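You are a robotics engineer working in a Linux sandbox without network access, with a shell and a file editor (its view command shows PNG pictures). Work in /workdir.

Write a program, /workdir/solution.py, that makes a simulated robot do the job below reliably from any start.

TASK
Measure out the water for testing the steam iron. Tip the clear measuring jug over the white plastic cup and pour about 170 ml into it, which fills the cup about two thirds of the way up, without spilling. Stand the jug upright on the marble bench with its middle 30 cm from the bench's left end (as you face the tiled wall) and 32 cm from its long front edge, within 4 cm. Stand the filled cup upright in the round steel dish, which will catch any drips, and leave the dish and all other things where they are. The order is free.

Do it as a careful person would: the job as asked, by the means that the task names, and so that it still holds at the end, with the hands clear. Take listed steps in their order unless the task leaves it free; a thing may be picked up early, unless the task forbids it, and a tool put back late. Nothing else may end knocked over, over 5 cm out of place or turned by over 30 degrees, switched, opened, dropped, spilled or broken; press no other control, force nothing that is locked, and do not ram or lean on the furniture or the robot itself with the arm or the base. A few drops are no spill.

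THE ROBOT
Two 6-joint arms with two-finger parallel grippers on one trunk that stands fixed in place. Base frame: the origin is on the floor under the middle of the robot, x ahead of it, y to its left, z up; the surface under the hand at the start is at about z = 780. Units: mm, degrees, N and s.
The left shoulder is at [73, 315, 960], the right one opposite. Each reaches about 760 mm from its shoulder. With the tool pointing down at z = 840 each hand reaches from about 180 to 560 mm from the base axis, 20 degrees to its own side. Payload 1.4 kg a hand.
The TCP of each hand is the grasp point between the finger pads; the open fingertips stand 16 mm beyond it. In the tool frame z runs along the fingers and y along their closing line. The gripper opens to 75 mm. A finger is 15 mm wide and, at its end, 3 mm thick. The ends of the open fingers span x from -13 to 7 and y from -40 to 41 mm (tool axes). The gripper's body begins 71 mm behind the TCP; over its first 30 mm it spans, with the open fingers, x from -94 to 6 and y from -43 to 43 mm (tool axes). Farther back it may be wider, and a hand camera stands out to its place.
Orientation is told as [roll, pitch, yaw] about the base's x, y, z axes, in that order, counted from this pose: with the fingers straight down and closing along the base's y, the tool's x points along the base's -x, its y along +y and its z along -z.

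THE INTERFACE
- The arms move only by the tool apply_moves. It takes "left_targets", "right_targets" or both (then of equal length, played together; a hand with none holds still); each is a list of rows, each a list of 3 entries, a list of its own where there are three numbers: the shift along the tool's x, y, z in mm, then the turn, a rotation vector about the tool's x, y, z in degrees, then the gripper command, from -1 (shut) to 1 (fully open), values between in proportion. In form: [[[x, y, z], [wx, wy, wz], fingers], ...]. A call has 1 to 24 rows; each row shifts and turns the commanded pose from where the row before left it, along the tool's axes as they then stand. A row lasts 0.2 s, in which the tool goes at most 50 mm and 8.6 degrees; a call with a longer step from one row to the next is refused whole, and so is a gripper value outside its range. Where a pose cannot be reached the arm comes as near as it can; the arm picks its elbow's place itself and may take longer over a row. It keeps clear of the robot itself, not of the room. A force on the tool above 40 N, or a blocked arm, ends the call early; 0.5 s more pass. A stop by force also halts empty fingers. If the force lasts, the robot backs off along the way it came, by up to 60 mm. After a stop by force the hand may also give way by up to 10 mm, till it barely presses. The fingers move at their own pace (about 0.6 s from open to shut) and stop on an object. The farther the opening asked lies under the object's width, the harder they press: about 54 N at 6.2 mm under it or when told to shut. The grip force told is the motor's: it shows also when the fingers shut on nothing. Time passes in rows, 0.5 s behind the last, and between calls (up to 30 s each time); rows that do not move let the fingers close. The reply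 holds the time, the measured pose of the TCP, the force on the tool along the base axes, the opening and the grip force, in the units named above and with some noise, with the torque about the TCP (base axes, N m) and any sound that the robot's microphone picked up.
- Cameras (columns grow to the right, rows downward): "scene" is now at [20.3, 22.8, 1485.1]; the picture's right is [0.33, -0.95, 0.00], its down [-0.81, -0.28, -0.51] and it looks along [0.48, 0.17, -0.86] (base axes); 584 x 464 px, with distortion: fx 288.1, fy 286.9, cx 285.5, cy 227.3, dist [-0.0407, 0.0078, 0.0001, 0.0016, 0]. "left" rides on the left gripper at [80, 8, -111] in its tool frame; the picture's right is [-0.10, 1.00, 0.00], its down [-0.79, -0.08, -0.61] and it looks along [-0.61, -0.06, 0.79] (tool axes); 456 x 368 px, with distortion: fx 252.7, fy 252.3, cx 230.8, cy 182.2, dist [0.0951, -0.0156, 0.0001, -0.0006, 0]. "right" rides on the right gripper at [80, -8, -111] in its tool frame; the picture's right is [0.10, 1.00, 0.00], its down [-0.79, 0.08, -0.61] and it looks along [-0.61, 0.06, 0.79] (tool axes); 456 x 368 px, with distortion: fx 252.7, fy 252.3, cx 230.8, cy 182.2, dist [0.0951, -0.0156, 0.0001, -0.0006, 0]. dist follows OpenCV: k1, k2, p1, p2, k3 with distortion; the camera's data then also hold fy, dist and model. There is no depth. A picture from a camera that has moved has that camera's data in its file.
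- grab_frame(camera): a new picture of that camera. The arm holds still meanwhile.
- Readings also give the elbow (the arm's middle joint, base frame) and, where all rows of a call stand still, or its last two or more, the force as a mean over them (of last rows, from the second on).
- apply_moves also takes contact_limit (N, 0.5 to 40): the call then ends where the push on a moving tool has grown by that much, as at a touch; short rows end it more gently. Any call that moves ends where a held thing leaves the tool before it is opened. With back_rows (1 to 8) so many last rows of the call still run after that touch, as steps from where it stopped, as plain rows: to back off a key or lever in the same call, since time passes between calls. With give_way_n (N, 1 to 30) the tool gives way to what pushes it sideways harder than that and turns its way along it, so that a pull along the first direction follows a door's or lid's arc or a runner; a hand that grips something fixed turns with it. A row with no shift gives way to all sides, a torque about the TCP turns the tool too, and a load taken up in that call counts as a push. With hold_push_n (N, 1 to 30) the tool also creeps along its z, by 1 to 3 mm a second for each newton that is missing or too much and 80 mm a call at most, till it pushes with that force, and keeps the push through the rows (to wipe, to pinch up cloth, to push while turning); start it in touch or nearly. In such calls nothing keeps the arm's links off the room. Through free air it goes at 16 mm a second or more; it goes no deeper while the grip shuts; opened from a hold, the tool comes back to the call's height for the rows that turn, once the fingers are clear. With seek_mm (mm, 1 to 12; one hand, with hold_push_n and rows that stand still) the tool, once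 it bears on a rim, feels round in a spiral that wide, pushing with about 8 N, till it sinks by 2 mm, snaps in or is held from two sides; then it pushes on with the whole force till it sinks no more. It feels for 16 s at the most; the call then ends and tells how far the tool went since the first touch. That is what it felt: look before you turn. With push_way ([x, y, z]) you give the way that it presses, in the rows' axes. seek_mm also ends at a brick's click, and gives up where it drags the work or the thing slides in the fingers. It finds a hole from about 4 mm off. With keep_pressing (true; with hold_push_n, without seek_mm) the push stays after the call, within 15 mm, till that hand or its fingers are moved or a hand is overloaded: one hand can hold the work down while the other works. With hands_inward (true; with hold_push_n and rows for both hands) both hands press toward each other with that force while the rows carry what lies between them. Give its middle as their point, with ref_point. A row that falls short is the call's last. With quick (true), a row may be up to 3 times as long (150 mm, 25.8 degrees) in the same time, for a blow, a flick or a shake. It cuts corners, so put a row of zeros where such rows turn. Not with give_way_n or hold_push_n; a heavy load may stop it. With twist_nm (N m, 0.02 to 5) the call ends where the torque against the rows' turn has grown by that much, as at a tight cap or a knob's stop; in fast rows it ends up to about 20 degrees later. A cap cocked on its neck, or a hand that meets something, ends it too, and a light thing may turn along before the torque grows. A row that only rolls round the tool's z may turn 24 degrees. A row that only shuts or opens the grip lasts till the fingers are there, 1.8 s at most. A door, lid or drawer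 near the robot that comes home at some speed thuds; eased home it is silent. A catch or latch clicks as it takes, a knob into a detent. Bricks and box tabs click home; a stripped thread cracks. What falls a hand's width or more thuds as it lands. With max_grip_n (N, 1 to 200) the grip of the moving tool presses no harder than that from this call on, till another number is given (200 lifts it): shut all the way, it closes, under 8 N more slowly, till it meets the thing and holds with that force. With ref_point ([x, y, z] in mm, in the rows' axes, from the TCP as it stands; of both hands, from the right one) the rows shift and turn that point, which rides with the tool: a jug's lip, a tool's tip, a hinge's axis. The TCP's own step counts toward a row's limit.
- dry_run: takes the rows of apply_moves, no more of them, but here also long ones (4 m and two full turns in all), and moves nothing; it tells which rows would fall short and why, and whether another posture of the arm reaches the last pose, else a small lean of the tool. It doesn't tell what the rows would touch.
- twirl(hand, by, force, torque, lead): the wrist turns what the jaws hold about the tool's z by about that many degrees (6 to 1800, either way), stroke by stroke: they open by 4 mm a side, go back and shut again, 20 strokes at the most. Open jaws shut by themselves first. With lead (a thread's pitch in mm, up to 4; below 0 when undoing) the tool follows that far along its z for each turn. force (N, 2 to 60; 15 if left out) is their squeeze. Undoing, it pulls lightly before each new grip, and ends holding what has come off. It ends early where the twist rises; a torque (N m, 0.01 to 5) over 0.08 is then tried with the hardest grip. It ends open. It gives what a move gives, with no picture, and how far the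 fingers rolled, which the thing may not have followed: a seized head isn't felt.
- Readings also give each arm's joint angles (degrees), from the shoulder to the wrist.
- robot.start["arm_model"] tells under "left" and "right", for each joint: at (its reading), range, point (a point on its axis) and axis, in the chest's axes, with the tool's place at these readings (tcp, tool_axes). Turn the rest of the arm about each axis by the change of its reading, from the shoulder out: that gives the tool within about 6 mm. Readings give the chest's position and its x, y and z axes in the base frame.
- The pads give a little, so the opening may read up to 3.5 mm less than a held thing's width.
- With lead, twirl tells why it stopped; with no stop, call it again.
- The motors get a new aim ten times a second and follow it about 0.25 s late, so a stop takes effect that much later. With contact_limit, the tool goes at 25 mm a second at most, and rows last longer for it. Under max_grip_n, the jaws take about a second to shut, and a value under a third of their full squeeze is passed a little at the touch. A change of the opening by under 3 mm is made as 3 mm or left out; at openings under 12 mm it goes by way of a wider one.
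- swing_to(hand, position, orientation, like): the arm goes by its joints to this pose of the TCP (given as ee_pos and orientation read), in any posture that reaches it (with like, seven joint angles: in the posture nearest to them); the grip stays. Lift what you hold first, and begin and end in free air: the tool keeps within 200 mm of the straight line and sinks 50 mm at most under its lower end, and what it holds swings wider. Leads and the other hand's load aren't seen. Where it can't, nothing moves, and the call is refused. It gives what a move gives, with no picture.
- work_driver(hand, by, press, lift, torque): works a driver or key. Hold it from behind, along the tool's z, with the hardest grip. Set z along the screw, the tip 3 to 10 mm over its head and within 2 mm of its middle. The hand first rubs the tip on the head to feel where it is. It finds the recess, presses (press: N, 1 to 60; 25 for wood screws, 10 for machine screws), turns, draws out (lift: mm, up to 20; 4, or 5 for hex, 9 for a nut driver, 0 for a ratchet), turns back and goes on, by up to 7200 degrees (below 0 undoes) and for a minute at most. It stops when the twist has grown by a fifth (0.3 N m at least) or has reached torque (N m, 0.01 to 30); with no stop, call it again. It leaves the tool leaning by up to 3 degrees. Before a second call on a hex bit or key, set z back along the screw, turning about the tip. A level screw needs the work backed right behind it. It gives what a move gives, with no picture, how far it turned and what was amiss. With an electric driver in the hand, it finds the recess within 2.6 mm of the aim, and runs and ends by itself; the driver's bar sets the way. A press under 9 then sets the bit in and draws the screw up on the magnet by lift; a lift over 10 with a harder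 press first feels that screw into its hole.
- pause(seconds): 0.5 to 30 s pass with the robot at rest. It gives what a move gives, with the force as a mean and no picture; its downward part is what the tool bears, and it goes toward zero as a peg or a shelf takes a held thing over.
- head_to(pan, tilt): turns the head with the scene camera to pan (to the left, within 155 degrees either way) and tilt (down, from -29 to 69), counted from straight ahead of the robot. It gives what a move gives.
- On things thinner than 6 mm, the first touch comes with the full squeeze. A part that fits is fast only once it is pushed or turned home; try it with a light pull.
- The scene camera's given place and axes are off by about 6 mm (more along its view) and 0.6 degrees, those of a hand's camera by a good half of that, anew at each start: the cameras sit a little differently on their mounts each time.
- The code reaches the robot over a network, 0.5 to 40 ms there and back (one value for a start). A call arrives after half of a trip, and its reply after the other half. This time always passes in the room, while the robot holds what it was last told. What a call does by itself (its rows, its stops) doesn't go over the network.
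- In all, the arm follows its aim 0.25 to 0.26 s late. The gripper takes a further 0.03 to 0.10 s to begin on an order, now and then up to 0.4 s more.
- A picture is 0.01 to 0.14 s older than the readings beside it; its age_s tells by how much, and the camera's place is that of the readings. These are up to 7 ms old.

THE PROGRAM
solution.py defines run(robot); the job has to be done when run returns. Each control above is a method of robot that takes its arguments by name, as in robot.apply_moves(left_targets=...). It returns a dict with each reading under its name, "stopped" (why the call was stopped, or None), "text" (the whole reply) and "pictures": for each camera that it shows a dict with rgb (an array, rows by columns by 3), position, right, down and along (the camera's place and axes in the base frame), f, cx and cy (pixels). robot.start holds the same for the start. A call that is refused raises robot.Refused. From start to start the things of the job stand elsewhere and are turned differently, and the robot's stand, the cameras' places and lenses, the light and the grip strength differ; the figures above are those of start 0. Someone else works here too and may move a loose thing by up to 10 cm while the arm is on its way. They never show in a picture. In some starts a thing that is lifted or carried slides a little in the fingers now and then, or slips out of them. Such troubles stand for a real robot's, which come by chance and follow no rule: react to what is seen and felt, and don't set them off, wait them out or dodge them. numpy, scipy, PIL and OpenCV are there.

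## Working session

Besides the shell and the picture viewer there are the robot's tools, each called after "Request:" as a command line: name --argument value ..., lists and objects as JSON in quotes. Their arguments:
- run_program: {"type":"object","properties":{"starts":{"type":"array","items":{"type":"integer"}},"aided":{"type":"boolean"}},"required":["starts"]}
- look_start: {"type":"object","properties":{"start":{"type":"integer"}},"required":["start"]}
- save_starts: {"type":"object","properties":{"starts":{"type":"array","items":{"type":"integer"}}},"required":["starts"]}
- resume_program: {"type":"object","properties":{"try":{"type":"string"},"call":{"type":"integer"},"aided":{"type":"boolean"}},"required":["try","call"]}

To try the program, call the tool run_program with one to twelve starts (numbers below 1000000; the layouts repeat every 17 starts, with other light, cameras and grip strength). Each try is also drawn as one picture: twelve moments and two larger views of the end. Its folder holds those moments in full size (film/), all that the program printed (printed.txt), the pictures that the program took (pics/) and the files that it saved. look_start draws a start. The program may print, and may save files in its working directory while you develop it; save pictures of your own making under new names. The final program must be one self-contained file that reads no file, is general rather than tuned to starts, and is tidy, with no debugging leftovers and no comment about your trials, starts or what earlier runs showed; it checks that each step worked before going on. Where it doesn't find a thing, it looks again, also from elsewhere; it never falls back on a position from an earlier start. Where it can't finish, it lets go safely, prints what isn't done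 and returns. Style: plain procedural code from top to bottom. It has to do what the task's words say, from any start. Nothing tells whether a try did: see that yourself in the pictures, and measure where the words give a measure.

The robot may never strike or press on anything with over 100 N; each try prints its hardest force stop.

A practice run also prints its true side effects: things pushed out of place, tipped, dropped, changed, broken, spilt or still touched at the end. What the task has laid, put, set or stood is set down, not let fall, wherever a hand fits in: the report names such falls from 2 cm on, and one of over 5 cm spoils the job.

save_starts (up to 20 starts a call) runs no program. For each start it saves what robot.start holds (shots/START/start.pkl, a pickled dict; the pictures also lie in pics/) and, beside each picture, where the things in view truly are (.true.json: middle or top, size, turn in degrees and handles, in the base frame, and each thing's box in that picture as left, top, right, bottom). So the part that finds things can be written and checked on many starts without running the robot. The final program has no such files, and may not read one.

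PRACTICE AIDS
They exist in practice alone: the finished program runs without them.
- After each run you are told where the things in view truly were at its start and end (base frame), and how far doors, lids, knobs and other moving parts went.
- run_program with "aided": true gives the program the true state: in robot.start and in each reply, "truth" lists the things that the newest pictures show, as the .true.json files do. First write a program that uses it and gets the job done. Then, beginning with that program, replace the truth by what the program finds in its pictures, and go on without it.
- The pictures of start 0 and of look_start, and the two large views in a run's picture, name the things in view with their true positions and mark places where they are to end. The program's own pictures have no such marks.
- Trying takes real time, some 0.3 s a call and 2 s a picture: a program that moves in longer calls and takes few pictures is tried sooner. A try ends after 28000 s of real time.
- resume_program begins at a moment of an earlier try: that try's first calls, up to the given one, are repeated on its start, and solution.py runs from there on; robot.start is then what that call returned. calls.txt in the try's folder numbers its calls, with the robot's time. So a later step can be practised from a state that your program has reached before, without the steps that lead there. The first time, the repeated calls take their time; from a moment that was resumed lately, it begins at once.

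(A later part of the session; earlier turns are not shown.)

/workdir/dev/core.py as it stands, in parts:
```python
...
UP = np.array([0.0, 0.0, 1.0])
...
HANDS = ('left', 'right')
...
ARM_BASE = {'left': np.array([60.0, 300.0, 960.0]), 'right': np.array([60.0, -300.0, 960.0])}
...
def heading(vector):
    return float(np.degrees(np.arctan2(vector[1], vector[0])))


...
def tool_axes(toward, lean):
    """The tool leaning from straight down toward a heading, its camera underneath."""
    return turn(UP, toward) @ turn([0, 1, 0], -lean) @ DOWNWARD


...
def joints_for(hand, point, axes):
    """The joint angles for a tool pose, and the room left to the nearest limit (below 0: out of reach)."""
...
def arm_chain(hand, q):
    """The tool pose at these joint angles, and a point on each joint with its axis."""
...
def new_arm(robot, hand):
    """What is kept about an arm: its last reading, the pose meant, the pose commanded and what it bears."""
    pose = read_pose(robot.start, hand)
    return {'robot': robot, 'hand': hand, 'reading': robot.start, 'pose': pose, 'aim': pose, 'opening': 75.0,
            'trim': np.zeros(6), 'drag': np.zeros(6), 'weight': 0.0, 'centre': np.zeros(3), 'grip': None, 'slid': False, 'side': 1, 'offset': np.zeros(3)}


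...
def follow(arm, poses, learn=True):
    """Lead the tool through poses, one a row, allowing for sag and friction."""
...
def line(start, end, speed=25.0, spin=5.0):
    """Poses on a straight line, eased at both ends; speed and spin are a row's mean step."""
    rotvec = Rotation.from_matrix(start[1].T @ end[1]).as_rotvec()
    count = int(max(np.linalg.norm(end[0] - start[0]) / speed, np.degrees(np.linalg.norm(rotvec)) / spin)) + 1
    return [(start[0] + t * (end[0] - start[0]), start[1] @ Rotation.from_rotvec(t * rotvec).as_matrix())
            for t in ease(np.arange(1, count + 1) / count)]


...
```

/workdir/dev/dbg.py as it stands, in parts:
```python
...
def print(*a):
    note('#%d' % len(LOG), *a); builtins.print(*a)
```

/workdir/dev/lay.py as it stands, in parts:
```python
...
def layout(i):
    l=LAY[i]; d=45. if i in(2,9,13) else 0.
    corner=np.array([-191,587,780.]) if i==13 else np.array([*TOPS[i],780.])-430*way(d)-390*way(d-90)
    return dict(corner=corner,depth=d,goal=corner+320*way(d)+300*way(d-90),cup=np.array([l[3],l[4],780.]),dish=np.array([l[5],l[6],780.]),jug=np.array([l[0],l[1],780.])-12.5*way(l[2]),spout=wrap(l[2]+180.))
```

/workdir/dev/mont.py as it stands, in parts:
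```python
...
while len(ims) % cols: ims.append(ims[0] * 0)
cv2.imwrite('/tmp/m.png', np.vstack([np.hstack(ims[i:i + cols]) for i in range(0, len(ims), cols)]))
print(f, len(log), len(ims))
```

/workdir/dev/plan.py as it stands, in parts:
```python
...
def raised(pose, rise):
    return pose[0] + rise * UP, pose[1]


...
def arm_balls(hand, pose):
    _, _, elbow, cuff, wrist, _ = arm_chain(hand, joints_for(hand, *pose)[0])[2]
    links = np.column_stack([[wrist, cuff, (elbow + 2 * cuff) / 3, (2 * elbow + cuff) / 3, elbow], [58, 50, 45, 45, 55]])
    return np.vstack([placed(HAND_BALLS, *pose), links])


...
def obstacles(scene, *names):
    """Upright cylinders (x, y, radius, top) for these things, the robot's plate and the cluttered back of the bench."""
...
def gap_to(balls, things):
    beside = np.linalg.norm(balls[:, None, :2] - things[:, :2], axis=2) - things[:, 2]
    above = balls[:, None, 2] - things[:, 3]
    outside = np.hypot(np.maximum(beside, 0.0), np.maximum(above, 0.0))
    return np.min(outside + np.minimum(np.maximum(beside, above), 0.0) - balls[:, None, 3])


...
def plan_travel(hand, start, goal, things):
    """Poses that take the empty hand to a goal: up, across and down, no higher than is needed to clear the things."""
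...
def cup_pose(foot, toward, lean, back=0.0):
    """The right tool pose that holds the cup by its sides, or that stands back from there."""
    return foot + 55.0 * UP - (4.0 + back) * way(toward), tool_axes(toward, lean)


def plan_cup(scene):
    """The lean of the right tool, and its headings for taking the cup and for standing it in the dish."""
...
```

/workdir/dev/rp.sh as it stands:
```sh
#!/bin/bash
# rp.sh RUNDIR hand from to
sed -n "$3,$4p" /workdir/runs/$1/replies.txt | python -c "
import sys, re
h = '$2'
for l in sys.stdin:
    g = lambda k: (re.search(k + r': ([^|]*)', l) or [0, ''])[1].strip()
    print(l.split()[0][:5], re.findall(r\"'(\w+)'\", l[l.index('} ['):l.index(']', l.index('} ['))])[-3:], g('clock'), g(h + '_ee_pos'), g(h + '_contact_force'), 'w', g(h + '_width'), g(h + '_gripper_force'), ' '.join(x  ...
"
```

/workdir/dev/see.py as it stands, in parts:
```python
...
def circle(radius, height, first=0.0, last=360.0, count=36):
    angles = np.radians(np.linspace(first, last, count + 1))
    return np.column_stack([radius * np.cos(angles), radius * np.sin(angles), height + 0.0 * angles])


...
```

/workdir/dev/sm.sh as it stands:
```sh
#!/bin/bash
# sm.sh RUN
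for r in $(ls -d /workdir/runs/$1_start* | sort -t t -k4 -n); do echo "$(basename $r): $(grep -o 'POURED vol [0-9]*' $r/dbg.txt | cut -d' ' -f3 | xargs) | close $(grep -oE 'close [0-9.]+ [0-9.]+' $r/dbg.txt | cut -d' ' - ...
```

Request:
run_program --starts '[47,48,49,50,51,52,53,54,55,56,57,58]' --aided true

```text
start 47: the program ran to its end; ended at 252 s after 184 calls; force stops 0; side effects: none; picture: runs/061_start47/film.png
truly, at the start (base frame, mm): measuring jug middle [127.0, 587.0, 852.0], turned 131.0 degrees; plastic cup middle [277.0, 202.0, 830.0], turned -39.0 degrees; screw dish top [456.0, 149.0, 794.0], turned -81.0 degrees; steel parts dish middle [456.0, 149.0, 801.0], turned -81.0 degrees
truly, at the end (base frame, mm): measuring jug middle [253.0, 613.0, 852.0], turned 124.0 degrees; plastic cup middle [448.0, 148.0, 844.0], turned -56.0 degrees; marble bench top top [389.0, 615.0, 780.0], turned -45.0 degrees
truly, parts that move: large fibre router front antenna turns from 4 (shut) to 95 (open) degrees: 4.4 at the start, 4.4 to 4.4 on the way, 4.4 at the end; bit case lid turns from 0 (shut) to 165 (open) degrees: -0 at the start, -0 to -0 on the way, -0 at the end

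start 48: the program ran to its end; ended at 187 s after 140 calls; force stops 0; side effects: none; picture: runs/061_start48/film.png
truly, at the start (base frame, mm): measuring jug middle [532.0, 253.0, 852.0], turned 37.0 degrees; plastic cup middle [430.0, 71.0, 830.0], turned -112.0 degrees; marble bench top top [760.0, 160.0, 780.0], turned -90.0 degrees; screw dish top [406.0, -160.0, 794.0], turned 63.0 degrees; steel parts dish middle [406.0, -160.0, 801.0], turned 63.0 degrees
truly, at the end (base frame, mm): measuring jug middle [652.0, 248.0, 852.0], turned 89.0 degrees; plastic cup middle [407.0, -160.0, 844.0], turned -108.0 degrees; marble bench top top [760.0, 160.0, 780.0], turned -90.0 degrees
truly, parts that move: large fibre router front antenna turns from 4 (shut) to 95 (open) degrees: 4.4 at the start, 4.4 to 4.4 on the way, 4.4 at the end

start 49: the program ran to its end; ended at 193 s after 148 calls; force stops 0; side effects: none; picture: runs/061_start49/film.png
truly, at the start (base frame, mm): measuring jug middle [428.0, 267.0, 852.0], turned 118.0 degrees; plastic cup middle [473.0, -24.0, 830.0], turned 48.0 degrees; marble bench top top [710.0, 160.0, 780.0], turned -90.0 degrees; screw dish top [430.0, -216.0, 794.0], turned -20.0 degrees; steel parts dish middle [430.0, -216.0, 801.0], turned -20.0 degrees; iron heel cover middle [842.0, -393.0, 813.0], turned -112.0 degrees
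truly, at the end (base frame, mm): measuring jug middle [596.0, 245.0, 852.0], turned 89.0 degrees; plastic cup middle [428.0, -216.0, 844.0], turned 62.0 degrees; marble bench top top [710.0, 160.0, 780.0], turned -90.0 degrees
truly, parts that move: large fibre router front antenna turns from 4 (shut) to 95 (open) degrees: 4.4 at the start, 4.4 to 4.4 on the way, 4.4 at the end; bit case lid turns from 0 (shut) to 165 (open) degrees: -0 at the start, -0 to -0 on the way, -0 at the end

start 50: the program ran to its end; ended at 204 s after 140 calls; force stops 0; side effects: none; picture: runs/061_start50/film.png
truly, at the start (base frame, mm): measuring jug middle [600.0, 232.0, 852.0], turned -157.0 degrees; plastic cup middle [582.0, 80.0, 830.0], turned 141.0 degrees; marble bench top top [760.0, 160.0, 780.0], turned -90.0 degrees; screw dish top [465.0, -233.0, 794.0], turned -99.0 degrees; steel parts dish middle [465.0, -233.0, 801.0], turned -99.0 degrees
truly, at the end (base frame, mm): measuring jug middle [644.0, 239.0, 852.0], turned -126.0 degrees; plastic cup middle [466.0, -238.0, 844.0], turned 135.0 degrees; marble bench top top [760.0, 160.0, 780.0], turned -90.0 degrees; screw dish top [465.0, -233.0, 794.0], turned -99.0 degrees
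truly, parts that move: large fibre router front antenna turns from 4 (shut) to 95 (open) degrees: 4.4 at the start, 4.4 to 4.4 on the way, 4.4 at the end; bit case lid turns from 0 (shut) to 165 (open) degrees: -0 at the start, -0 to -0 on the way, -0 at the end

start 51: the program ran to its end; ended at 279 s after 177 calls; force stops 0; side effects: none; picture: runs/061_start51/film.png
truly, at the start (base frame, mm): measuring jug middle [513.0, 380.0, 852.0], turned -144.0 degrees; plastic cup middle [418.0, 80.0, 830.0], turned -14.0 degrees; marble bench top top [760.0, 160.0, 780.0], turned -90.0 degrees; screw dish top [484.0, -141.0, 794.0], turned 176.0 degrees; steel parts dish middle [484.0, -141.0, 801.0], turned 176.0 degrees
truly, at the end (base frame, mm): measuring jug middle [661.0, 248.0, 852.0], turned -103.0 degrees; plastic cup middle [491.0, -143.0, 844.0], turned -50.0 degrees; marble bench top top [760.0, 160.0, 780.0], turned -90.0 degrees; screw dish top [484.0, -141.0, 794.0], turned 176.0 degrees
truly, parts that move: large fibre router front antenna turns from 4 (shut) to 95 (open) degrees: 4.4 at the start, 4.4 to 4.4 on the way, 4.4 at the end
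A step did not work: the jug has slid in the fingers

start 52: the program ran to its end; ended at 286 s after 190 calls; force stops 0; side effects: none; picture: runs/061_start52/film.png
truly, at the start (base frame, mm): measuring jug middle [568.0, 210.0, 852.0], turned -138.0 degrees; plastic cup middle [414.0, 42.0, 830.0], turned 167.0 degrees; marble bench top top [810.0, 110.0, 780.0], turned -90.0 degrees; screw dish top [514.0, -225.0, 794.0], turned -90.0 degrees; steel parts dish middle [514.0, -225.0, 801.0], turned -90.0 degrees
truly, at the end (base frame, mm): measuring jug middle [707.0, 190.0, 852.0], turned -106.0 degrees; plastic cup middle [508.0, -221.0, 844.0], turned 136.0 degrees; marble bench top top [810.0, 110.0, 780.0], turned -90.0 degrees
truly, parts that move: large fibre router front antenna turns from 4 (shut) to 95 (open) degrees: 4.4 at the start, 4.4 to 4.4 on the way, 4.4 at the end
A step did not work: the cup has slid in the fingers

start 53: the program ran to its end; ended at 189 s after 141 calls; force stops 0; side effects: none; picture: runs/061_start53/film.png
truly, at the start (base frame, mm): measuring jug middle [471.0, 197.0, 852.0], turned 102.0 degrees; plastic cup middle [566.0, -99.0, 830.0], turned 93.0 degrees; marble bench top top [778.0, 226.0, 780.0], turned -45.0 degrees; screw dish top [762.0, -167.0, 794.0], turned -18.0 degrees; steel parts dish middle [762.0, -167.0, 801.0], turned -18.0 degrees
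truly, at the end (base frame, mm): measuring jug middle [634.0, 226.0, 852.0], turned 90.0 degrees; plastic cup middle [770.0, -166.0, 844.0], turned 77.0 degrees; marble bench top top [778.0, 226.0, 780.0], turned -45.0 degrees; screw dish top [762.0, -167.0, 794.0], turned -18.0 degrees
truly, parts that move: large fibre router front antenna turns from 4 (shut) to 95 (open) degrees: 4.4 at the start, 4.4 to 4.4 on the way, 4.4 at the end

start 54: the program ran to its end; ended at 282 s after 196 calls; force stops 0; side effects: none; picture: runs/061_start54/film.png
truly, at the start (base frame, mm): measuring jug middle [465.0, 337.0, 852.0], turned -130.0 degrees; plastic cup middle [479.0, 64.0, 830.0], turned 81.0 degrees; marble bench top top [710.0, 160.0, 780.0], turned -90.0 degrees; screw dish top [439.0, -106.0, 794.0], turned 5.0 degrees; steel parts dish middle [439.0, -106.0, 801.0], turned 5.0 degrees
truly, at the end (base frame, mm): measuring jug middle [619.0, 252.0, 852.0], turned -110.0 degrees; plastic cup middle [438.0, -108.0, 844.0], turned 91.0 degrees; marble bench top top [710.0, 160.0, 780.0], turned -90.0 degrees
truly, parts that move: large fibre router front antenna turns from 4 (shut) to 95 (open) degrees: 4.4 at the start, 4.4 to 4.4 on the way, 4.4 at the end
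A step did not work: the cup has slid in the fingers
A step did not work: the cup has slid in the fingers

start 55: the program ran to its end; ended at 260 s after 175 calls; force stops 0; side effects: none; picture: runs/061_start55/film.png
truly, at the start (base frame, mm): measuring jug middle [542.0, 297.0, 852.0], turned -71.0 degrees; plastic cup middle [526.0, 62.0, 830.0], turned -68.0 degrees; marble bench top top [710.0, 160.0, 780.0], turned -90.0 degrees; screw dish top [412.0, -232.0, 794.0], turned -121.0 degrees; steel parts dish middle [412.0, -232.0, 801.0], turned -121.0 degrees; iron heel cover middle [842.0, -393.0, 813.0], turned -112.0 degrees
truly, at the end (base frame, mm): measuring jug middle [609.0, 252.0, 852.0], turned -106.0 degrees; plastic cup middle [411.0, -237.0, 844.0], turned -67.0 degrees; marble bench top top [710.0, 160.0, 780.0], turned -90.0 degrees
truly, parts that move: large fibre router front antenna turns from 4 (shut) to 95 (open) degrees: 4.4 at the start, 4.4 to 4.4 on the way, 4.4 at the end; bit case lid turns from 0 (shut) to 165 (open) degrees: -0 at the start, -0 to -0 on the way, -0 at the end
A step did not work: the dish is not seen under the cup

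start 56: the program ran to its end; ended at 190 s after 139 calls; force stops 0; side effects: none; picture: runs/061_start56/film.png
truly, at the start (base frame, mm): measuring jug middle [535.0, 290.0, 852.0], turned -82.0 degrees; plastic cup middle [482.0, 39.0, 830.0], turned 11.0 degrees; marble bench top top [710.0, 110.0, 780.0], turned -90.0 degrees; screw dish top [393.0, -173.0, 794.0], turned -89.0 degrees; steel parts dish middle [393.0, -173.0, 801.0], turned -89.0 degrees
truly, at the end (base frame, mm): measuring jug middle [600.0, 199.0, 852.0], turned -126.0 degrees; plastic cup middle [387.0, -169.0, 844.0], turned 33.0 degrees; marble bench top top [710.0, 110.0, 780.0], turned -90.0 degrees
truly, parts that move: large fibre router front antenna turns from 4 (shut) to 95 (open) degrees: 4.4 at the start, 4.4 to 4.4 on the way, 4.4 at the end

start 57: the program ran to its end; ended at 381 s after 213 calls; force stops 0; side effects: none; picture: runs/061_start57/film.png
truly, at the start (base frame, mm): measuring jug middle [473.0, 254.0, 852.0], turned 49.0 degrees; plastic cup middle [383.0, -127.0, 830.0], turned -160.0 degrees; marble bench top top [710.0, 10.0, 780.0], turned -90.0 degrees; screw dish top [412.0, -332.0, 794.0], turned -83.0 degrees; steel parts dish middle [412.0, -332.0, 801.0], turned -83.0 degrees
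truly, at the end (base frame, mm): measuring jug middle [608.0, 103.0, 852.0], turned 74.0 degrees; plastic cup middle [389.0, -162.0, 830.0], turned -178.0 degrees; marble bench top top [710.0, 10.0, 780.0], turned -90.0 degrees; screw dish top [412.0, -332.0, 794.0], turned -83.0 degrees; steel parts dish middle [412.0, -332.0, 801.0], turned -83.0 degrees
truly, parts that move: large fibre router front antenna turns from 4 (shut) to 95 (open) degrees: 4.4 at the start, 4.4 to 4.4 on the way, 4.4 at the end; bit case lid turns from 0 (shut) to 165 (open) degrees: -0 at the start, -0 to -0 on the way, -0 at the end
A step did not work: the cup has slid in the fingers
A step did not work: the cup has slid in the fingers
A step did not work: it found no way there; nothing moved
A step did not work: it found no way there; nothing moved
A step did not work: it found no way there; nothing moved
A step did not work: it found no way there; nothing moved
A step did not work: it found no way there; nothing moved
A step did not work: it found no way there; nothing moved
A step did not work: it found no way there; nothing moved
Not done: the cup does not stand in the dish

start 58: the program ran to its end; ended at 198 s after 148 calls; force stops 0; side effects: none; picture: runs/061_start58/film.png
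truly, at the start (base frame, mm): measuring jug middle [514.0, 200.0, 852.0], turned -80.0 degrees; plastic cup middle [469.0, 2.0, 830.0], turned 72.0 degrees; marble bench top top [710.0, 110.0, 780.0], turned -90.0 degrees; screw dish top [442.0, -240.0, 794.0], turned 147.0 degrees; steel parts dish middle [442.0, -240.0, 801.0], turned 147.0 degrees
truly, at the end (base frame, mm): measuring jug middle [608.0, 190.0, 852.0], turned -95.0 degrees; plastic cup middle [447.0, -244.0, 844.0], turned 72.0 degrees; marble bench top top [710.0, 110.0, 780.0], turned -90.0 degrees; screw dish top [442.0, -240.0, 794.0], turned 147.0 degrees
truly, parts that move: large fibre router front antenna turns from 4 (shut) to 95 (open) degrees: 4.4 at the start, 4.4 to 4.4 on the way, 4.4 at the end; bit case lid turns from 0 (shut) to 165 (open) degrees: -0 at the start, -0 to -0 on the way, -0 at the end
```

```bash
cd /workdir/dev; ./sm.sh 061; grep -v "^scan" ../runs/061_start57/dbg.txt | sed -n '/r grasp/,$p' | cut -c1-170 | head -50; grep -n "found no way\|ANCHOR" -c ../runs/061_start57/dbg.txt
```

```text
061_start47: 164 | close 0.5 0.55 0.63 0.62 0.7 | over 0.57 | watch 0.6 | jugfit 0.41 cupfit 0.57
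061_start48: 179 | close 0.59 0.58 0.71 0.68 0.7 | over 0.57 | watch 0.7 | jugfit 0.35 cupfit 0.56
061_start49: 174 | close 0.52 0.55 0.67 0.68 0.72 | over 0.57 | watch 0.68 | jugfit 0.44 cupfit 0.59
061_start50: 177 | close 0.56 0.57 0.7 0.71 0.71 | over 0.57 | watch 0.69 | jugfit 0.45 cupfit 0.58
061_start51: 165 | close 0.62 0.55 0.55 0.5 0.7 0.73 0.7 | over 0.6 0.62 | watch 0.65 0.65 | jugfit 0.40 cupfit 0.53
     WIDTH 9.70 15.80 26.60 [12.7  5.2 14.2]
     TRUE [[532.0, 382.0, 854.0], -143.0, 2] slid True
     A step did not work: the jug has slid in the fingers
061_start52: 167 | close 0.53 0.47 0.61 0.7 0.63 0.61 0.66 0.66 | over 0.61 | watch 0.64 | jugfit 0.40 cupfit 0.59
     WIDTH 68.90 71.40 11.70 [0.7 0.8 0.4]
     A step did not work: the cup has slid in the fingers
061_start53: 169 | close 0.66 0.56 0.67 0.66 0.68 | over 0.68 | watch 0.67 | jugfit 0.36 cupfit 0.60
061_start54: 177 | close 0.57 0.6 0.65 0.56 0.56 0.65 0.52 0.49 0.65 0.52 0.49 | over 0.64 | watch 0.54 | jugfit 0.38 cupfit 0.48
     WIDTH 69.30 71.90 9.50 [-0.4  2.2  3.9]
     A step did not work: the cup has slid in the fingers
     WIDTH 69.70 71.90 11.20 [-1.3 -1.1 -0. ]
     A step did not work: the cup has slid in the fingers
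061_start55: 170 | close 0.46 0.42 0.69 0.7 0.63 0.65 0.57 0.62 | over 0.51 | watch 0.7 | jugfit 0.54 cupfit 0.56
     A step did not work: the dish is not seen under the cup
061_start56: 174 | close 0.43 0.41 0.67 0.73 0.73 | over 0.52 | watch 0.68 | jugfit 0.47 cupfit 0.56
061_start57: 177 | close 0.58 0.56 0.62 0.64 0.66 0.6 0.63 0.62 | over 0.58 | watch 0.71 | jugfit 0.33 cupfit 0.58
     WIDTH 70.40 73.10 10.20 [ 0.7  0.5 -0.9]
     A step did not work: the cup has slid in the fingers
     WIDTH 69.40 71.70 11.00 [2.9 1.  4.1]
     A step did not work: the cup has slid in the fingers
     ANCHOR right [ -0.1 -12.2  -7.2  20.3   0.5   0.6]
     A step did not work: it found no way there; nothing moved
     ANCHOR right [ -0.5   4.  -18.5  14.7   0.1  -0.5]
     ANCHOR right [ -0.3 -12.8  -6.7  19.6   0.8  -0. ]
     A step did not work: it found no way there; nothing moved
     ANCHOR right [ -0.8   4.1 -18.7  14.5   0.7  -0.7]
     ANCHOR right [ -0.2 -12.6  -6.7  19.5   0.7   0.2]
     A step did not work: it found no way there; nothing moved
     ANCHOR right [ -0.8   4.2 -18.7  14.7   0.6  -1. ]
     ANCHOR right [ -0.2 -12.7  -6.8  20.3   0.6   0.4]
     A step did not work: it found no way there; nothing moved
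     ANCHOR right [ -0.8   4.4 -19.2  14.9   0.5  -1. ]
     ANCHOR right [ -0.2 -12.4  -7.   19.9   0.7   0.3]
     A step did not work: it found no way there; nothing moved
     ANCHOR right [ -0.8   4.5 -19.   14.8   0.5  -0.9]
     ANCHOR right [ -0.3 -12.5  -6.9  19.5   0.7  -0.1]
     A step did not work: it found no way there; nothing moved
     ANCHOR right [ -0.7   4.2 -18.5  14.5   0.7  -0.9]
     ANCHOR right [ -0.2 -12.7  -7.   20.5   0.7   0.5]
     A step did not work: it found no way there; nothing moved
     ANCHOR right [ -0.7   3.9 -18.4  14.5   0.6  -1. ]
     Not done: the cup does not stand in the dish
061_start58: 169 | close 0.41 0.46 0.73 0.74 0.75 | over 0.56 | watch 0.7 | jugfit 0.49 cupfit 0.62
154.6 r grasp [ 385.8 -126.8  833.8] e [1.2 1.1 0.9] [ 0.1 -0.5 -0.2] trim [-0.1 -0.3 -0.1 -0.2  0.  -0.4] w 70.40
WIDTH 70.40 73.10 10.20 [ 0.7  0.5 -0.9]
  then 73.10 10.40 [ 0.6  0.7 -0.8]
157.6 r cup moved [ 385.2 -127.2  862.1] e [ 0.6  0.7 -0.8] [-0.2 -0.1  0.3] trim [-0.2 -0.5  0.1 -0.3  0.  -0.2] w 73.10
160.3 r cup down 18 [ 387.7 -126.2  859.6] e [3.1 1.7 8.7] [ 0.8 -1.5  0.5] trim [-0.2 -0.7  0.2 -0.3  0.  -0.1] w 72.80
#32 A step did not work: the cup has slid in the fingers
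jug off [ 4.1 -3.6  0. ] cup off [-26.8 202.1   0. ]
[0.60 0.60 0.60 0.60] [0.60 0.60 0.60 0.60] close 80.00 0.6 [ 3.  -5.  -1.2] [-1.8 -1.  -3.8] None
close 45.00 0.63 [-3.2 -2.   5. ] [ 0.8 -1.3  0. ] None
close 24.00 0.62 [ 2.  -0.  -1.8] [-1.1  0.8 -0. ] None
196.4 r grasp [ 385.2 -130.   833.2] e [ 0.5 -0.2  0.7] [ 0.2 -0.3 -0.1] trim [-0.1 -0.1 -0.2  0.1  0.  -0.2] w 69.40
198.4 r cup moved [ 382.7 -130.1  858.4] e [-2.  -0.3 -4.1] [-0.1  0.7  0. ] trim [-0.1 -0.5 -0.3  0.1  0.  -0.2] w 69.40
WIDTH 69.40 71.70 11.00 [2.9 1.  4.1]
  then 71.70 11.90 [2.9 1.  4.1]
201.3 r cup moved [ 392.1 -164.6  866.6] e [2.9 1.  4.1] [-0.2 -1.1 -0.1] trim [-0.3 -0.1 -0.1  0.3  0.4 -0.2] w 71.70
207.4 r cup down 18 [ 394.6 -160.5  863.9] e [ 5.4  5.1 13.4] [ 1.8 -2.5  1. ] trim [-0.2  0.2  0.5  1.5 -0.1 -0.2] w 71.70
#37 A step did not work: the cup has slid in the fingers
jug off [ 4.1 -3.7  0. ] cup off [-20.6 169.9   0. ]
ANCHOR right [ -0.1 -12.2  -7.2  20.3   0.5   0.6]
#38 A step did not work: it found no way there; nothing moved
ANCHOR right [ -0.5   4.  -18.5  14.7   0.1  -0.5]
jug off [ 3.8 -3.7  0. ] cup off [-19.9 169.7   0. ]
ANCHOR right [ -0.3 -12.8  -6.7  19.6   0.8  -0. ]
#39 A step did not work: it found no way there; nothing moved
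ANCHOR right [ -0.8   4.1 -18.7  14.5   0.7  -0.7]
jug off [ 4.  -3.7  0. ] cup off [-20.2 169.7   0. ]
ANCHOR right [ -0.2 -12.6  -6.7  19.5   0.7   0.2]
#40 A step did not work: it found no way there; nothing moved
ANCHOR right [ -0.8   4.2 -18.7  14.7   0.6  -1. ]
jug off [ 4.1 -3.7  0. ] cup off [-20.5 169.9   0. ]
ANCHOR right [ -0.2 -12.7  -6.8  20.3   0.6   0.4]
#41 A step did not work: it found no way there; nothing moved
ANCHOR right [ -0.8   4.4 -19.2  14.9   0.5  -1. ]
jug off [ 4.2 -3.6  0. ] cup off [-20.8 170.    0. ]
ANCHOR right [ -0.2 -12.4  -7.   19.9   0.7   0.3]
#42 A step did not work: it found no way there; nothing moved
ANCHOR right [ -0.8   4.5 -19.   14.8   0.5  -0.9]
jug off [ 4.1 -3.6  0. ] cup off [-19.9 169.7   0. ]
ANCHOR right [ -0.3 -12.5  -6.9  19.5   0.7  -0.1]
#43 A step did not work: it found no way there; nothing moved
ANCHOR right [ -0.7   4.2 -18.5  14.5   0.7  -0.9]
jug off [ 3.9 -3.8  0. ] cup off [-20.8 169.9   0. ]
ANCHOR right [ -0.2 -12.7  -7.   20.5   0.7   0.5]
#44 A step did not work: it found no way there; nothing moved
ANCHOR right [ -0.7   3.9 -18.4  14.5   0.6  -1. ]
jug off [ 4.  -3.6  0. ] cup off [-20.1 169.6   0. ]
#45 Not done: the cup does not stand in the dish
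21
```

```bash
cd /workdir/dev; cat lay.py; cat > /tmp/p.py <<'E'
exec(open('/workdir/dev/lay.py').read())
S=layout(6); S['jug']=np.array([606,97,780.]); S['spout']=-106.
for cup in ([383,-127],[387,-145],[391,-160]):
    S['cup']=np.array([*cup,780.])
    print(cup, plan_cup(S))
    for lean in (66,58,50):
        row=[]
        for off in range(-70,71,10):
            toward = heading(S['cup'] - ARM_BASE['right']) + off
            poses = [cup_pose(S['cup'] + rise * UP, toward, lean, back) for back, rise in ((0, 0), (0, 80), (70, 0), (70, 60))]
            row.append('%d:%d/%d'%(off,min(joints_for('right', *pose)[1] for pose in poses), gap_to(np.vstack([arm_balls('right', pose) for pose in poses]), obstacles(S, 'jug','dish'))))
        print('  ',lean,' '.join(row))
E
python /tmp/p.py; grep -n "no way\|swing_to" ../runs/061_start57/replies.txt | tail -3 | cut -c1-400; n=$(grep -n "travel" ../runs/061_start57/replies.txt | tail -1 | cut -d: -f1); ./rp.sh 061_start57 right $((n-6)) $((n+2))
```

```text
for f in ('core','plan'): exec(open('/workdir/dev/%s.py'%f).read())
np.set_printoptions(precision=1, suppress=True, linewidth=200)
LAY=[(513,380,-144,418,80,484,-141),(568,210,-138,414,42,514,-225),(471,197,102,566,-99,762,-167),(465,337,-130,479,64,439,-106),(542,297,-71,526,62,412,-232),(535,290,-82,482,39,393,-173),(473,254,49,383,-127,412,-332),(514,200,-80,469,2,442,-240),(527,253,99,451,-69,444,-238),(574,79,118,578,-133,744,-231),(453,272,-94,415,98,364,-211),(422,161,-162,415,-47,509,-297),(512,399,133,427,83,434,-165),(127,587,131,277,202,456,149),(532,253,37,430,71,406,-160),(428,267,118,473,-24,430,-216),(600,232,-157,582,80,465,-233)]
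TOPS=[(760,160),(810,110),(778,226),(710,160),(710,160),(710,110),(710,10),(710,110),(810,10),(778,226),(660,160),(760,60),(760,160),None,(760,160),(710,160),(760,160)]
def layout(i):
    l=LAY[i]; d=45. if i in(2,9,13) else 0.
    corner=np.array([-191,587,780.]) if i==13 else np.array([*TOPS[i],780.])-430*way(d)-390*way(d-90)
    return dict(corner=corner,depth=d,goal=corner+320*way(d)+300*way(d-90),cup=np.array([l[3],l[4],780.]),dish=np.array([l[5],l[6],780.]),jug=np.array([l[0],l[1],780.])-12.5*way(l[2]),spout=wrap(l[2]+180.))
[383, -127] (66.0, 63.17366736922783, 29.805571092265193)
   66 -70:-2/55 -60:17/36 -50:22/24 -40:24/14 -30:12/14 -20:4/12 -10:-1/20 0:-3/29 10:-1/36 20:4/49 30:12/37 40:24/13 50:22/-21 60:17/-32 70:-2/-32
   58 -70:7/74 -60:25/58 -50:31/46 -40:28/33 -30:17/33 -20:9/31 -10:5/42 0:3/53 10:5/65 20:9/52 30:17/41 40:28/14 50:31/-14 60:25/-14 70:7/-14
   50 -70:15/83 -60:30/61 -50:39/46 -40:32/34 -30:23/33 -20:16/31 -10:12/42 0:10/54 10:12/67 20:16/55 30:23/45 40:32/21 50:39/5 60:30/5 70:15/5
[387, -145] (66.0, -24.63876207640419, 29.805571092265193)
   66 -70:-3/65 -60:15/45 -50:22/29 -40:23/19 -30:12/16 -20:3/14 -10:-2/22 0:-4/29 10:-2/35 20:3/39 30:12/28 40:23/9 50:22/-14 60:15/-32 70:-3/-32
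   58 -70:7/83 -60:24/67 -50:30/51 -40:27/40 -30:16/36 -20:9/34 -10:4/44 0:2/52 10:4/55 20:9/42 30:16/32 40:27/9 50:30/-12 60:24/-14 70:7/-14
   50 -70:15/94 -60:30/72 -50:39/53 -40:31/40 -30:22/36 -20:15/34 -10:11/44 0:9/53 10:11/56 20:15/44 30:22/35 40:31/17 50:39/5 60:30/5 70:15/5
[391, -160] (66.0, -17.07354669224735, 29.805571092265193)
   66 -70:-3/75 -60:15/54 -50:22/36 -40:23/24 -30:11/19 -20:2/17 -10:-2/23 0:-4/29 10:-2/35 20:2/32 30:11/22 40:23/4 50:22/-19 60:15/-32 70:-3/-32
   58 -70:6/82 -60:23/74 -50:30/57 -40:27/47 -30:16/40 -20:8/38 -10:3/45 0:1/52 10:3/47 20:8/34 30:16/25 40:27/4 50:30/-14 60:23/-14 70:6/-14
   50 -70:14/82 -60:29/81 -50:39/61 -40:30/47 -30:21/40 -20:15/38 -10:10/45 0:9/54 10:10/48 20:15/37 30:21/28 40:30/13 50:39/5 60:29/5 70:14/5
148:swing_to {'hand': 'right', 'position': [99.45856699796205, -526.938521659779, 1009.3584857278195], 'orientation': [0.18797704329384815, -24.853770776411466, -79.92376166378382]} ['travel', 'follow', 'bear', 'swing_to'] clock: 334.8 | left_ee_pos: [100.5, 524.9, 1011.0] | left_orientation: [0.1, -25.3, 79.8] | left_contact_force: [-0.1, -0.2, 0.6] | left_torque: [0.03, 0.02, -0.04] | left_width
154:swing_to {'hand': 'right', 'position': [99.45856699796205, -526.938521659779, 1009.3584857278195], 'orientation': [0.18797704329384815, -24.853770776411466, -79.92376166378382]} ['travel', 'follow', 'bear', 'swing_to'] clock: 357.6 | left_ee_pos: [100.5, 525.0, 1010.9] | left_orientation: [0.1, -25.3, 79.8] | left_contact_force: [-0.2, 0.0, 0.6] | left_torque: [0.0, -0.02, -0.02] | left_width:
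160:swing_to {'hand': 'right', 'position': [99.45856699796205, -526.938521659779, 1009.3584857278195], 'orientation': [0.18797704329384815, -24.853770776411466, -79.92376166378382]} ['travel', 'follow', 'bear', 'swing_to'] clock: 380.2 | left_ee_pos: [100.5, 525.0, 1010.9] | left_orientation: [0.1, -25.3, 79.8] | left_contact_force: [-1.1, -0.7, -0.1] | left_torque: [0.01, 0.01, -0.02] | left_widt
swing ['follow', 'bear', 'swing_to'] 357.6 [98.8, -527.6, 1010.4] [-1.1, -3.9, 2.4] w 75.1 0.1 
head_ ['_run_code', 'run', 'survey'] 358.6 [98.8, -527.5, 1010.3] [-0.8, -3.3, 2.6] w 75.1 0.0 
apply ['travel', 'follow', 'send'] 365.4 [342.5, -242.2, 942.9] [-0.8, -1.8, 0.9] w 75.1 0.2 
apply ['travel', 'follow', 'send'] 368.6 [308.5, -127.3, 902.9] [0.4, -0.6, 1.8] w 75.1 0.1  right hand out of reach, approached as far as the arm can: row 13 (row 13: the arm would meet the robot's body; short by 15.0 mm and 0.0 degrees) 
apply ['travel', 'follow', 'send'] 374.1 [324.9, -342.5, 1084.3] [1.2, 2.6, -0.3] w 75.1 0.0 
apply ['travel', 'follow', 'send'] 379.2 [97.7, -525.2, 1077.3] [-0.4, -0.6, -0.3] w 75.1 0.1 
swing ['follow', 'bear', 'swing_to'] 380.2 [99.9, -528.2, 1011.1] [-1.4, -2.9, 2.9] w 75.1 0.1 
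head_ ['_run_code', 'run', 'survey'] 381.2 [99.7, -527.3, 1009.9] [-1.1, -2.1, 2.3] w 75.1 0.1 
```

```bash
cd /workdir/dev; cat > d2.py <<'E'
def run(robot):
    arms = {hand: new_arm(robot, hand) for hand in HANDS}
    rng = np.random.default_rng(1); out = []
    arm = arms['right']
    travel_to = (np.array([400., -250., 960.]), tool_axes(5, 60))
    follow(arm, plan_travel('right', arm['pose'], travel_to, obstacles({})))
    while len(out) < 500:
        p = np.array([rng.uniform(200, 430), rng.uniform(-520, 200), rng.uniform(825, 960)])
        toward = heading(p - ARM_BASE['right']) + rng.uniform(-70, 70); lean = rng.uniform(55, 75)
        pose = (p, tool_axes(toward, lean))
        room = joints_for('right', *pose)[1]; gap = gap_to(arm_balls('right', pose), obstacles({}))
        if room < 4 or not -25 < gap < 70: continue
        point, axes = arm['aim']; rows = []
        for nxt in (raised(pose, 120), pose):
            rows.append([(axes.T @ (nxt[0] - point)).tolist(), Rotation.from_matrix(axes.T @ nxt[1]).as_rotvec(degrees=True).tolist(), 1.0]); point, axes = nxt
        try: r = robot.dry_run(right_targets=rows); t = r['text']
        except robot.Refused as e: t = 'REFUSED ' + str(e)
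        if len(out) < 3: builtins.print(r.keys())
        out.append((pose, room, gap, t))
    pickle.dump(out, open('dry.pkl', 'wb'))
E
cat core.py plan.py see.py dbg.py d2.py > ../solution.py
```

```text
(no output)
```

Request:
run_program --starts '[6]' --aided true

```text
start 6: the program ran to its end; ended at 8 s after 501 calls; force stops 0; side effects: none; picture: runs/062_start6/film.png
truly, at the start (base frame, mm): measuring jug middle [473.0, 254.0, 852.0], turned 49.0 degrees; plastic cup middle [383.0, -127.0, 830.0], turned -160.0 degrees; marble bench top top [710.0, 10.0, 780.0], turned -90.0 degrees; screw dish top [412.0, -332.0, 794.0], turned -83.0 degrees; steel parts dish middle [412.0, -332.0, 801.0], turned -83.0 degrees
truly, at the end (base frame, mm): measuring jug middle [473.0, 254.0, 852.0], turned 49.0 degrees; plastic cup middle [383.0, -127.0, 830.0], turned -160.0 degrees; marble bench top top [710.0, 10.0, 780.0], turned -90.0 degrees; screw dish top [412.0, -332.0, 794.0], turned -83.0 degrees; steel parts dish middle [412.0, -332.0, 801.0], turned -83.0 degrees
dict_keys(['stopped', 'text', 'every row is in reach', 'truth', 'pictures'])
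dict_keys(['stopped', 'text', 'every row is in reach', 'truth', 'pictures'])
dict_keys(['stopped', 'text', 'every row is in reach', 'truth', 'pictures'])
```

```bash
cd /workdir/dev; cat > /tmp/p.py <<'E'
exec(open('/workdir/dev/lay.py').read()); import pickle, re, collections
D=pickle.load(open('/workdir/runs/062_start6/dry.pkl','rb'))
print(collections.Counter(re.sub(r'[-0-9.]+','#',d[3])[:200] for d in D).most_common(12))
bad=[d for d in D if 'body' in d[3]]
print(len(bad))
for d in sorted(bad,key=lambda d:-d[2])[:30]:
    q=joints_for('right',*d[0])[0]; pts=arm_chain('right',q)[2]
    print(d[0][0].round(), 'toward %.0f'%heading(d[0][1][:,2]), 'room %.0f gap %.0f'%d[1:3], 'wrist',pts[4].round(),'cuff',pts[3].round(),'elbow',pts[2].round(), q.round(), re.findall(r'row \d|short by [0-9.]+',d[3]))
E
python /tmp/p.py
```

```text
[('every row is in reach', 362), ("right hand would fall short: row # (row #: the arm would meet the robot's body; short by # mm and # degrees; no clear posture reaches the last pose from here; it does with the tool turned by [#, #, #]", 111), ("right hand would fall short: row # (row #: the arm would meet the robot's body; short by # mm and # degrees; another posture of the arm reaches the last pose)", 9), ('right hand would fall short: row # (row #: joint # at its end (# is at the shoulder); short by # mm and # degrees; another posture of the arm reaches the last pose)', 9), ("right hand would fall short: row # (row #: the arm would meet the robot's body; short by # mm and # degrees; no clear posture reaches the last pose from here)", 3), ('right hand would fall short: row #, # (row #: the arm would meet the other arm; short by # mm and # degrees; no clear posture reaches the last pose from here; it does with the tool turned by [#, #, #]', 2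), ('right hand would fall short: row # (row #: the arm would meet the other arm; short by # mm and # degrees; no clear posture reaches the last pose from here; it does with the tool turned by [#, #, #] de', 1), ("right hand would fall short: row #, # (row #: the arm would meet the robot's body; short by # mm and # degrees; no clear posture reaches the last pose from here; it does with the tool turned by [#, #,", 1), ('right hand would fall short: row #, # (row #: the arm would meet the other arm; short by # mm and # degrees; another posture of the arm reaches the last pose)', 1), ('right hand would fall short: row # (row #: the arm would meet the other arm; short by # mm and # degrees; another posture of the arm reaches the last pose)', 1)]
124
[ 309. -355.  850.] toward 23 room 11 gap 59 wrist [ 205. -399.  980.] cuff [ 168. -373. 1038.] elbow [  19. -272. 1215.] [-34. -15. 164.  -6.  44. -42.] ['row 2', 'row 2', 'short by 26.0']
[ 300. -391.  830.] toward 17 room 10 gap 52 wrist [ 190. -424.  958.] cuff [ 158. -394. 1017.] elbow [  52. -292. 1222.] [-44.  -7. 165. -15.  47. -44.] ['row 2', 'row 2', 'short by 49.0']
[ 308. -243.  866.] toward -31 room 19 gap 49 wrist [ 209. -183.  993.] cuff [ 182. -205. 1058.] elbow [  27. -326. 1217.] [ 38. -14. 156.   9. -52.  55.] ['row 2', 'row 2', 'short by 9.0']
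[ 297. -434.  902.] toward -5 room 5 gap 49 wrist [ 157. -423. 1001.] cuff [ 117. -372. 1037.] elbow [  -7. -215. 1191.] [-52. -29. 170. -22.  43. -21.] ['row 2', 'row 2', 'short by 11.0']
[ 288. -190.  864.] toward -43 room 8 gap 47 wrist [ 193. -102.  977.] cuff [ 205.  -83. 1047.] elbow [ 102. -237. 1218.] [ 56.  12. 134.  51. -62. 110.] ['row 2', 'row 2', 'short by 30.0']
[ 224. -432.  839.] toward -89 room 15 gap 46 wrist [ 221. -297.  945.] cuff [ 220. -297. 1019.] elbow [  73. -300. 1224.] [  1.  -1. 160.  21. -67.  90.] ['row 2', 'row 2', 'short by 6.0']
[314. -29. 875.] toward -19 room 21 gap 45 wrist [186.  16. 981.] cuff [ 183.    9. 1055.] elbow [ 107. -182. 1201.] [ 68.  24. 115.  35. -67.  84.] ['row 2', 'row 2', 'short by 26.0']
[203. -60. 856.] toward 123 room 29 gap 44 wrist [ 268. -160.  980.] cuff [ 267. -161. 1054.] elbow [ 110. -266. 1221.] [ 34.   9. 137.  33.  59. -89.] ['row 2', 'row 2', 'short by 11.0']
[300. -89. 892.] toward 29 room 7 gap 42 wrist [ 179. -157.  993.] cuff [ 135. -210. 1022.] elbow [  32. -333. 1216.] [ 50. -14. 168. -42. -20.   8.] ['row 2', 'row 2', 'short by 4.0']
[ 260. -372.  903.] toward 30 room 14 gap 41 wrist [ 131. -445.  990.] cuff [ 138. -461. 1062.] elbow [  53. -285. 1221.] [ -64.   -8.  151.   50.   74. -104.] ['row 2', 'row 2', 'short by 15.0']
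[ 273. -297.  957.] toward -1 room 19 gap 40 wrist [ 159. -295. 1085.] cuff [  98. -298. 1126.] elbow [-151. -311. 1087.] [  3. -61. 156.  29.  -3.   2.] ['row 2', 'row 2', 'short by 55.0']
[201. 148. 837.] toward 110 room 48 gap 39 wrist [242.  38. 962.] cuff [ 216.  -10. 1013.] elbow [ 131. -168. 1190.] [ 62.  29. 119. -15.  40. -31.] ['row 2', 'row 2', 'short by 34.0']
[ 315. -186.  830.] toward -23 room 20 gap 37 wrist [ 202. -137.  950.] cuff [ 179. -163. 1015.] elbow [  85. -271. 1223.] [ 49.   4. 155.  -7. -56.  57.] ['row 2', 'row 2', 'short by 55.0']
[ 259. -369.  959.] toward -37 room 18 gap 37 wrist [ 160. -293. 1077.] cuff [ 100. -297. 1121.] elbow [-150. -314. 1089.] [  4. -61. 157.  29. -35.  23.] ['row 2', 'row 2', 'short by 54.0']
[ 248. -257.  872.] toward 57 room 14 gap 37 wrist [ 185. -353. 1000.] cuff [ 167. -345. 1071.] elbow [ -37. -259. 1192.] [-23. -28. 161.  32.  55. -72.] ['row 2', 'row 2', 'short by 6.0']
[214.  26. 828.] toward 89 room 23 gap 36 wrist [212. -90. 956.] cuff [ 178. -137. 1002.] elbow [ 103. -241. 1219.] [ 54.  12. 152. -35.  29. -21.] ['row 2', 'row 2', 'short by 22.0']
[296.  73. 890.] toward 27 room 39 gap 36 wrist [172.   9. 990.] cuff [ 149.  -53. 1024.] elbow [  93. -210. 1213.] [ 70.  17. 136. -35. -40.  18.] ['row 2', 'row 2', 'short by 22.0']
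[ 307. -142.  904.] toward 9 room 6 gap 35 wrist [ 166. -165. 1000.] cuff [ 125. -218. 1031.] elbow [  12. -361. 1205.] [ 52. -22. 169. -32. -40.  17.] ['row 2', 'row 2', 'short by 14.0']
[311.  21. 852.] toward -5 room 34 gap 35 wrist [194.  32. 978.] cuff [ 183.    3. 1045.] elbow [ 108. -181. 1201.] [ 68.  24. 118.  13. -54.  60.] ['row 2', 'row 2', 'short by 29.0']
[ 306. -128.  857.] toward 17 room 5 gap 35 wrist [ 181. -167.  969.] cuff [ 138. -215. 1005.] elbow [  51. -310. 1222.] [ 48.  -7. 170. -44. -27.  14.] ['row 2', 'row 2', 'short by 42.0']
[ 282. -415.  896.] toward 3 room 6 gap 34 wrist [ 145. -422. 1000.] cuff [ 112. -375. 1046.] elbow [  -9. -201. 1184.] [-55. -32. 169.  -9.  52. -32.] ['row 2', 'row 2', 'short by 12.0']
[287.  78. 903.] toward 31 room 36 gap 33 wrist [161.   3. 993.] cuff [ 139.  -62. 1020.] elbow [  88. -215. 1215.] [ 72.  15. 139. -42. -39.  14.] ['row 2', 'row 2', 'short by 20.0']
[ 265. -365.  911.] toward 25 room 14 gap 33 wrist [ 131. -428.  999.] cuff [ 122. -413. 1071.] elbow [  18. -224. 1202.] [-61. -24. 159.  32.  74. -76.] ['row 2', 'row 2', 'short by 15.0']
[ 288. -204.  880.] toward -37 room 8 gap 33 wrist [ 171. -116.  971.] cuff [ 184.  -95. 1041.] elbow [  92. -246. 1221.] [ 59.   9. 140.  50. -72. 110.] ['row 2', 'row 2', 'short by 39.0']
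[ 294. -198.  881.] toward -28 room 16 gap 32 wrist [ 166. -130.  974.] cuff [ 157. -144. 1046.] elbow [  63. -296. 1224.] [ 58.  -3. 152.  19. -72.  77.] ['row 2', 'row 2', 'short by 38.0']
[307. -85. 839.] toward -27 room 24 gap 31 wrist [192. -25. 952.] cuff [ 194.  -21. 1026.] elbow [ 115. -185. 1201.] [ 64.  24. 123.  36. -64.  94.] ['row 2', 'row 2', 'short by 56.0']
[ 291. -108.  911.] toward -25 room 17 gap 31 wrist [ 161.  -48. 1005.] cuff [ 164.  -38. 1079.] elbow [  87. -233. 1219.] [ 68.  11. 126.  51. -71.  99.] ['row 2', 'row 2', 'short by 7.0']
[ 309. -105.  874.] toward -1 room 25 gap 31 wrist [ 192. -104. 1001.] cuff [ 166. -144. 1057.] elbow [  59. -301. 1223.] [ 56.  -5. 150.  -6. -45.  39.] ['row 2', 'row 2', 'short by 6.0']
[288.   4. 874.] toward 28 room 23 gap 29 wrist [167. -61. 978.] cuff [ 140. -121. 1012.] elbow [  83. -249. 1222.] [ 66.   8. 152. -43. -34.  16.] ['row 2', 'row 2', 'short by 34.0']
[224. 177. 881.] toward 68 room 42 gap 28 wrist [170.  45. 977.] cuff [ 148.  -21. 1001.] elbow [ 101. -172. 1198.] [ 72.  26. 129. -46.  -5.   2.] ['row 2', 'row 2', 'short by 22.0']
```

```bash
cd /workdir/dev; cat > /tmp/p.py <<'E'
exec(open('/workdir/dev/lay.py').read()); import pickle, re, collections
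import matplotlib; matplotlib.use('Agg'); import matplotlib.pyplot as plt
D=[d for d in pickle.load(open('/workdir/runs/062_start6/dry.pkl','rb')) if 'other arm' not in d[3] and 'joint' not in d[3]]
bad=np.array(['body' in d[3] for d in D])
B=np.array([arm_balls('right',d[0]) for d in D])
f,ax=plt.subplots(2,3,figsize=(15,9))
for j,(k,n) in enumerate(((8,'camera'),(10,'wrist'),(7,'body'))):
    ax[0,j].scatter(B[:,k,0],B[:,k,2],c=np.where(bad,'r','b'),s=10); ax[0,j].set_title(n+' x-z')
    ax[1,j].scatter(B[:,k,0],B[:,k,1],c=np.where(bad,'r','b'),s=10); ax[1,j].set_title(n+' x-y')
plt.tight_layout(); plt.savefig('/tmp/m.png',dpi=70)
E
python /tmp/p.py 2>&1 | tail -3
```

```text
    import matplotlib; matplotlib.use('Agg'); import matplotlib.pyplot as plt
    ^^^^^^^^^^^^^^^^^
ModuleNotFoundError: No module named 'matplotlib'
```

```bash
cd /workdir/dev; cat > /tmp/p.py <<'E'
exec(open('/workdir/dev/lay.py').read()); import pickle, re, collections
D=[d for d in pickle.load(open('/workdir/runs/062_start6/dry.pkl','rb')) if 'other arm' not in d[3] and 'joint' not in d[3]]
bad=np.array(['body' in d[3] for d in D])
B=np.array([arm_balls('right',d[0]) for d in D])
im=np.full((800,1200,3),255,np.uint8)
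for j,(k,n) in enumerate(((8,'camera'),(10,'wrist'),(7,'body'))):
    for x in range(50,351,50): cv2.line(im,(j*400+x,0),(j*400+x,800),(220,220,220)); cv2.putText(im,str(x),(j*400+x,395),0,.35,(0,0,0))
    for z in range(800,1101,50): cv2.line(im,(j*400,1150-z),(j*400+400,1150-z),(220,220,220)); cv2.putText(im,str(z),(j*400,1150-z),0,.35,(0,0,0))
    for y in range(-600,201,100): cv2.putText(im,str(y),(j*400,int(500-y*.45)),0,.35,(0,0,0))
    cv2.putText(im,n,(j*400+100,15),0,.5,(0,0,0))
    for b,isb in zip(B[:,k],bad):
        c=(0,0,255) if isb else (255,0,0)
        cv2.circle(im,(int(j*400+b[0]),int(1150-b[2])),2,c,-1); cv2.circle(im,(int(j*400+b[0]),int(500-b[1]*.45)),2,c,-1)
cv2.imwrite('/tmp/m.png',im)
E
python /tmp/p.py 2>&1 | tail -3
```

```text
(no output)
```

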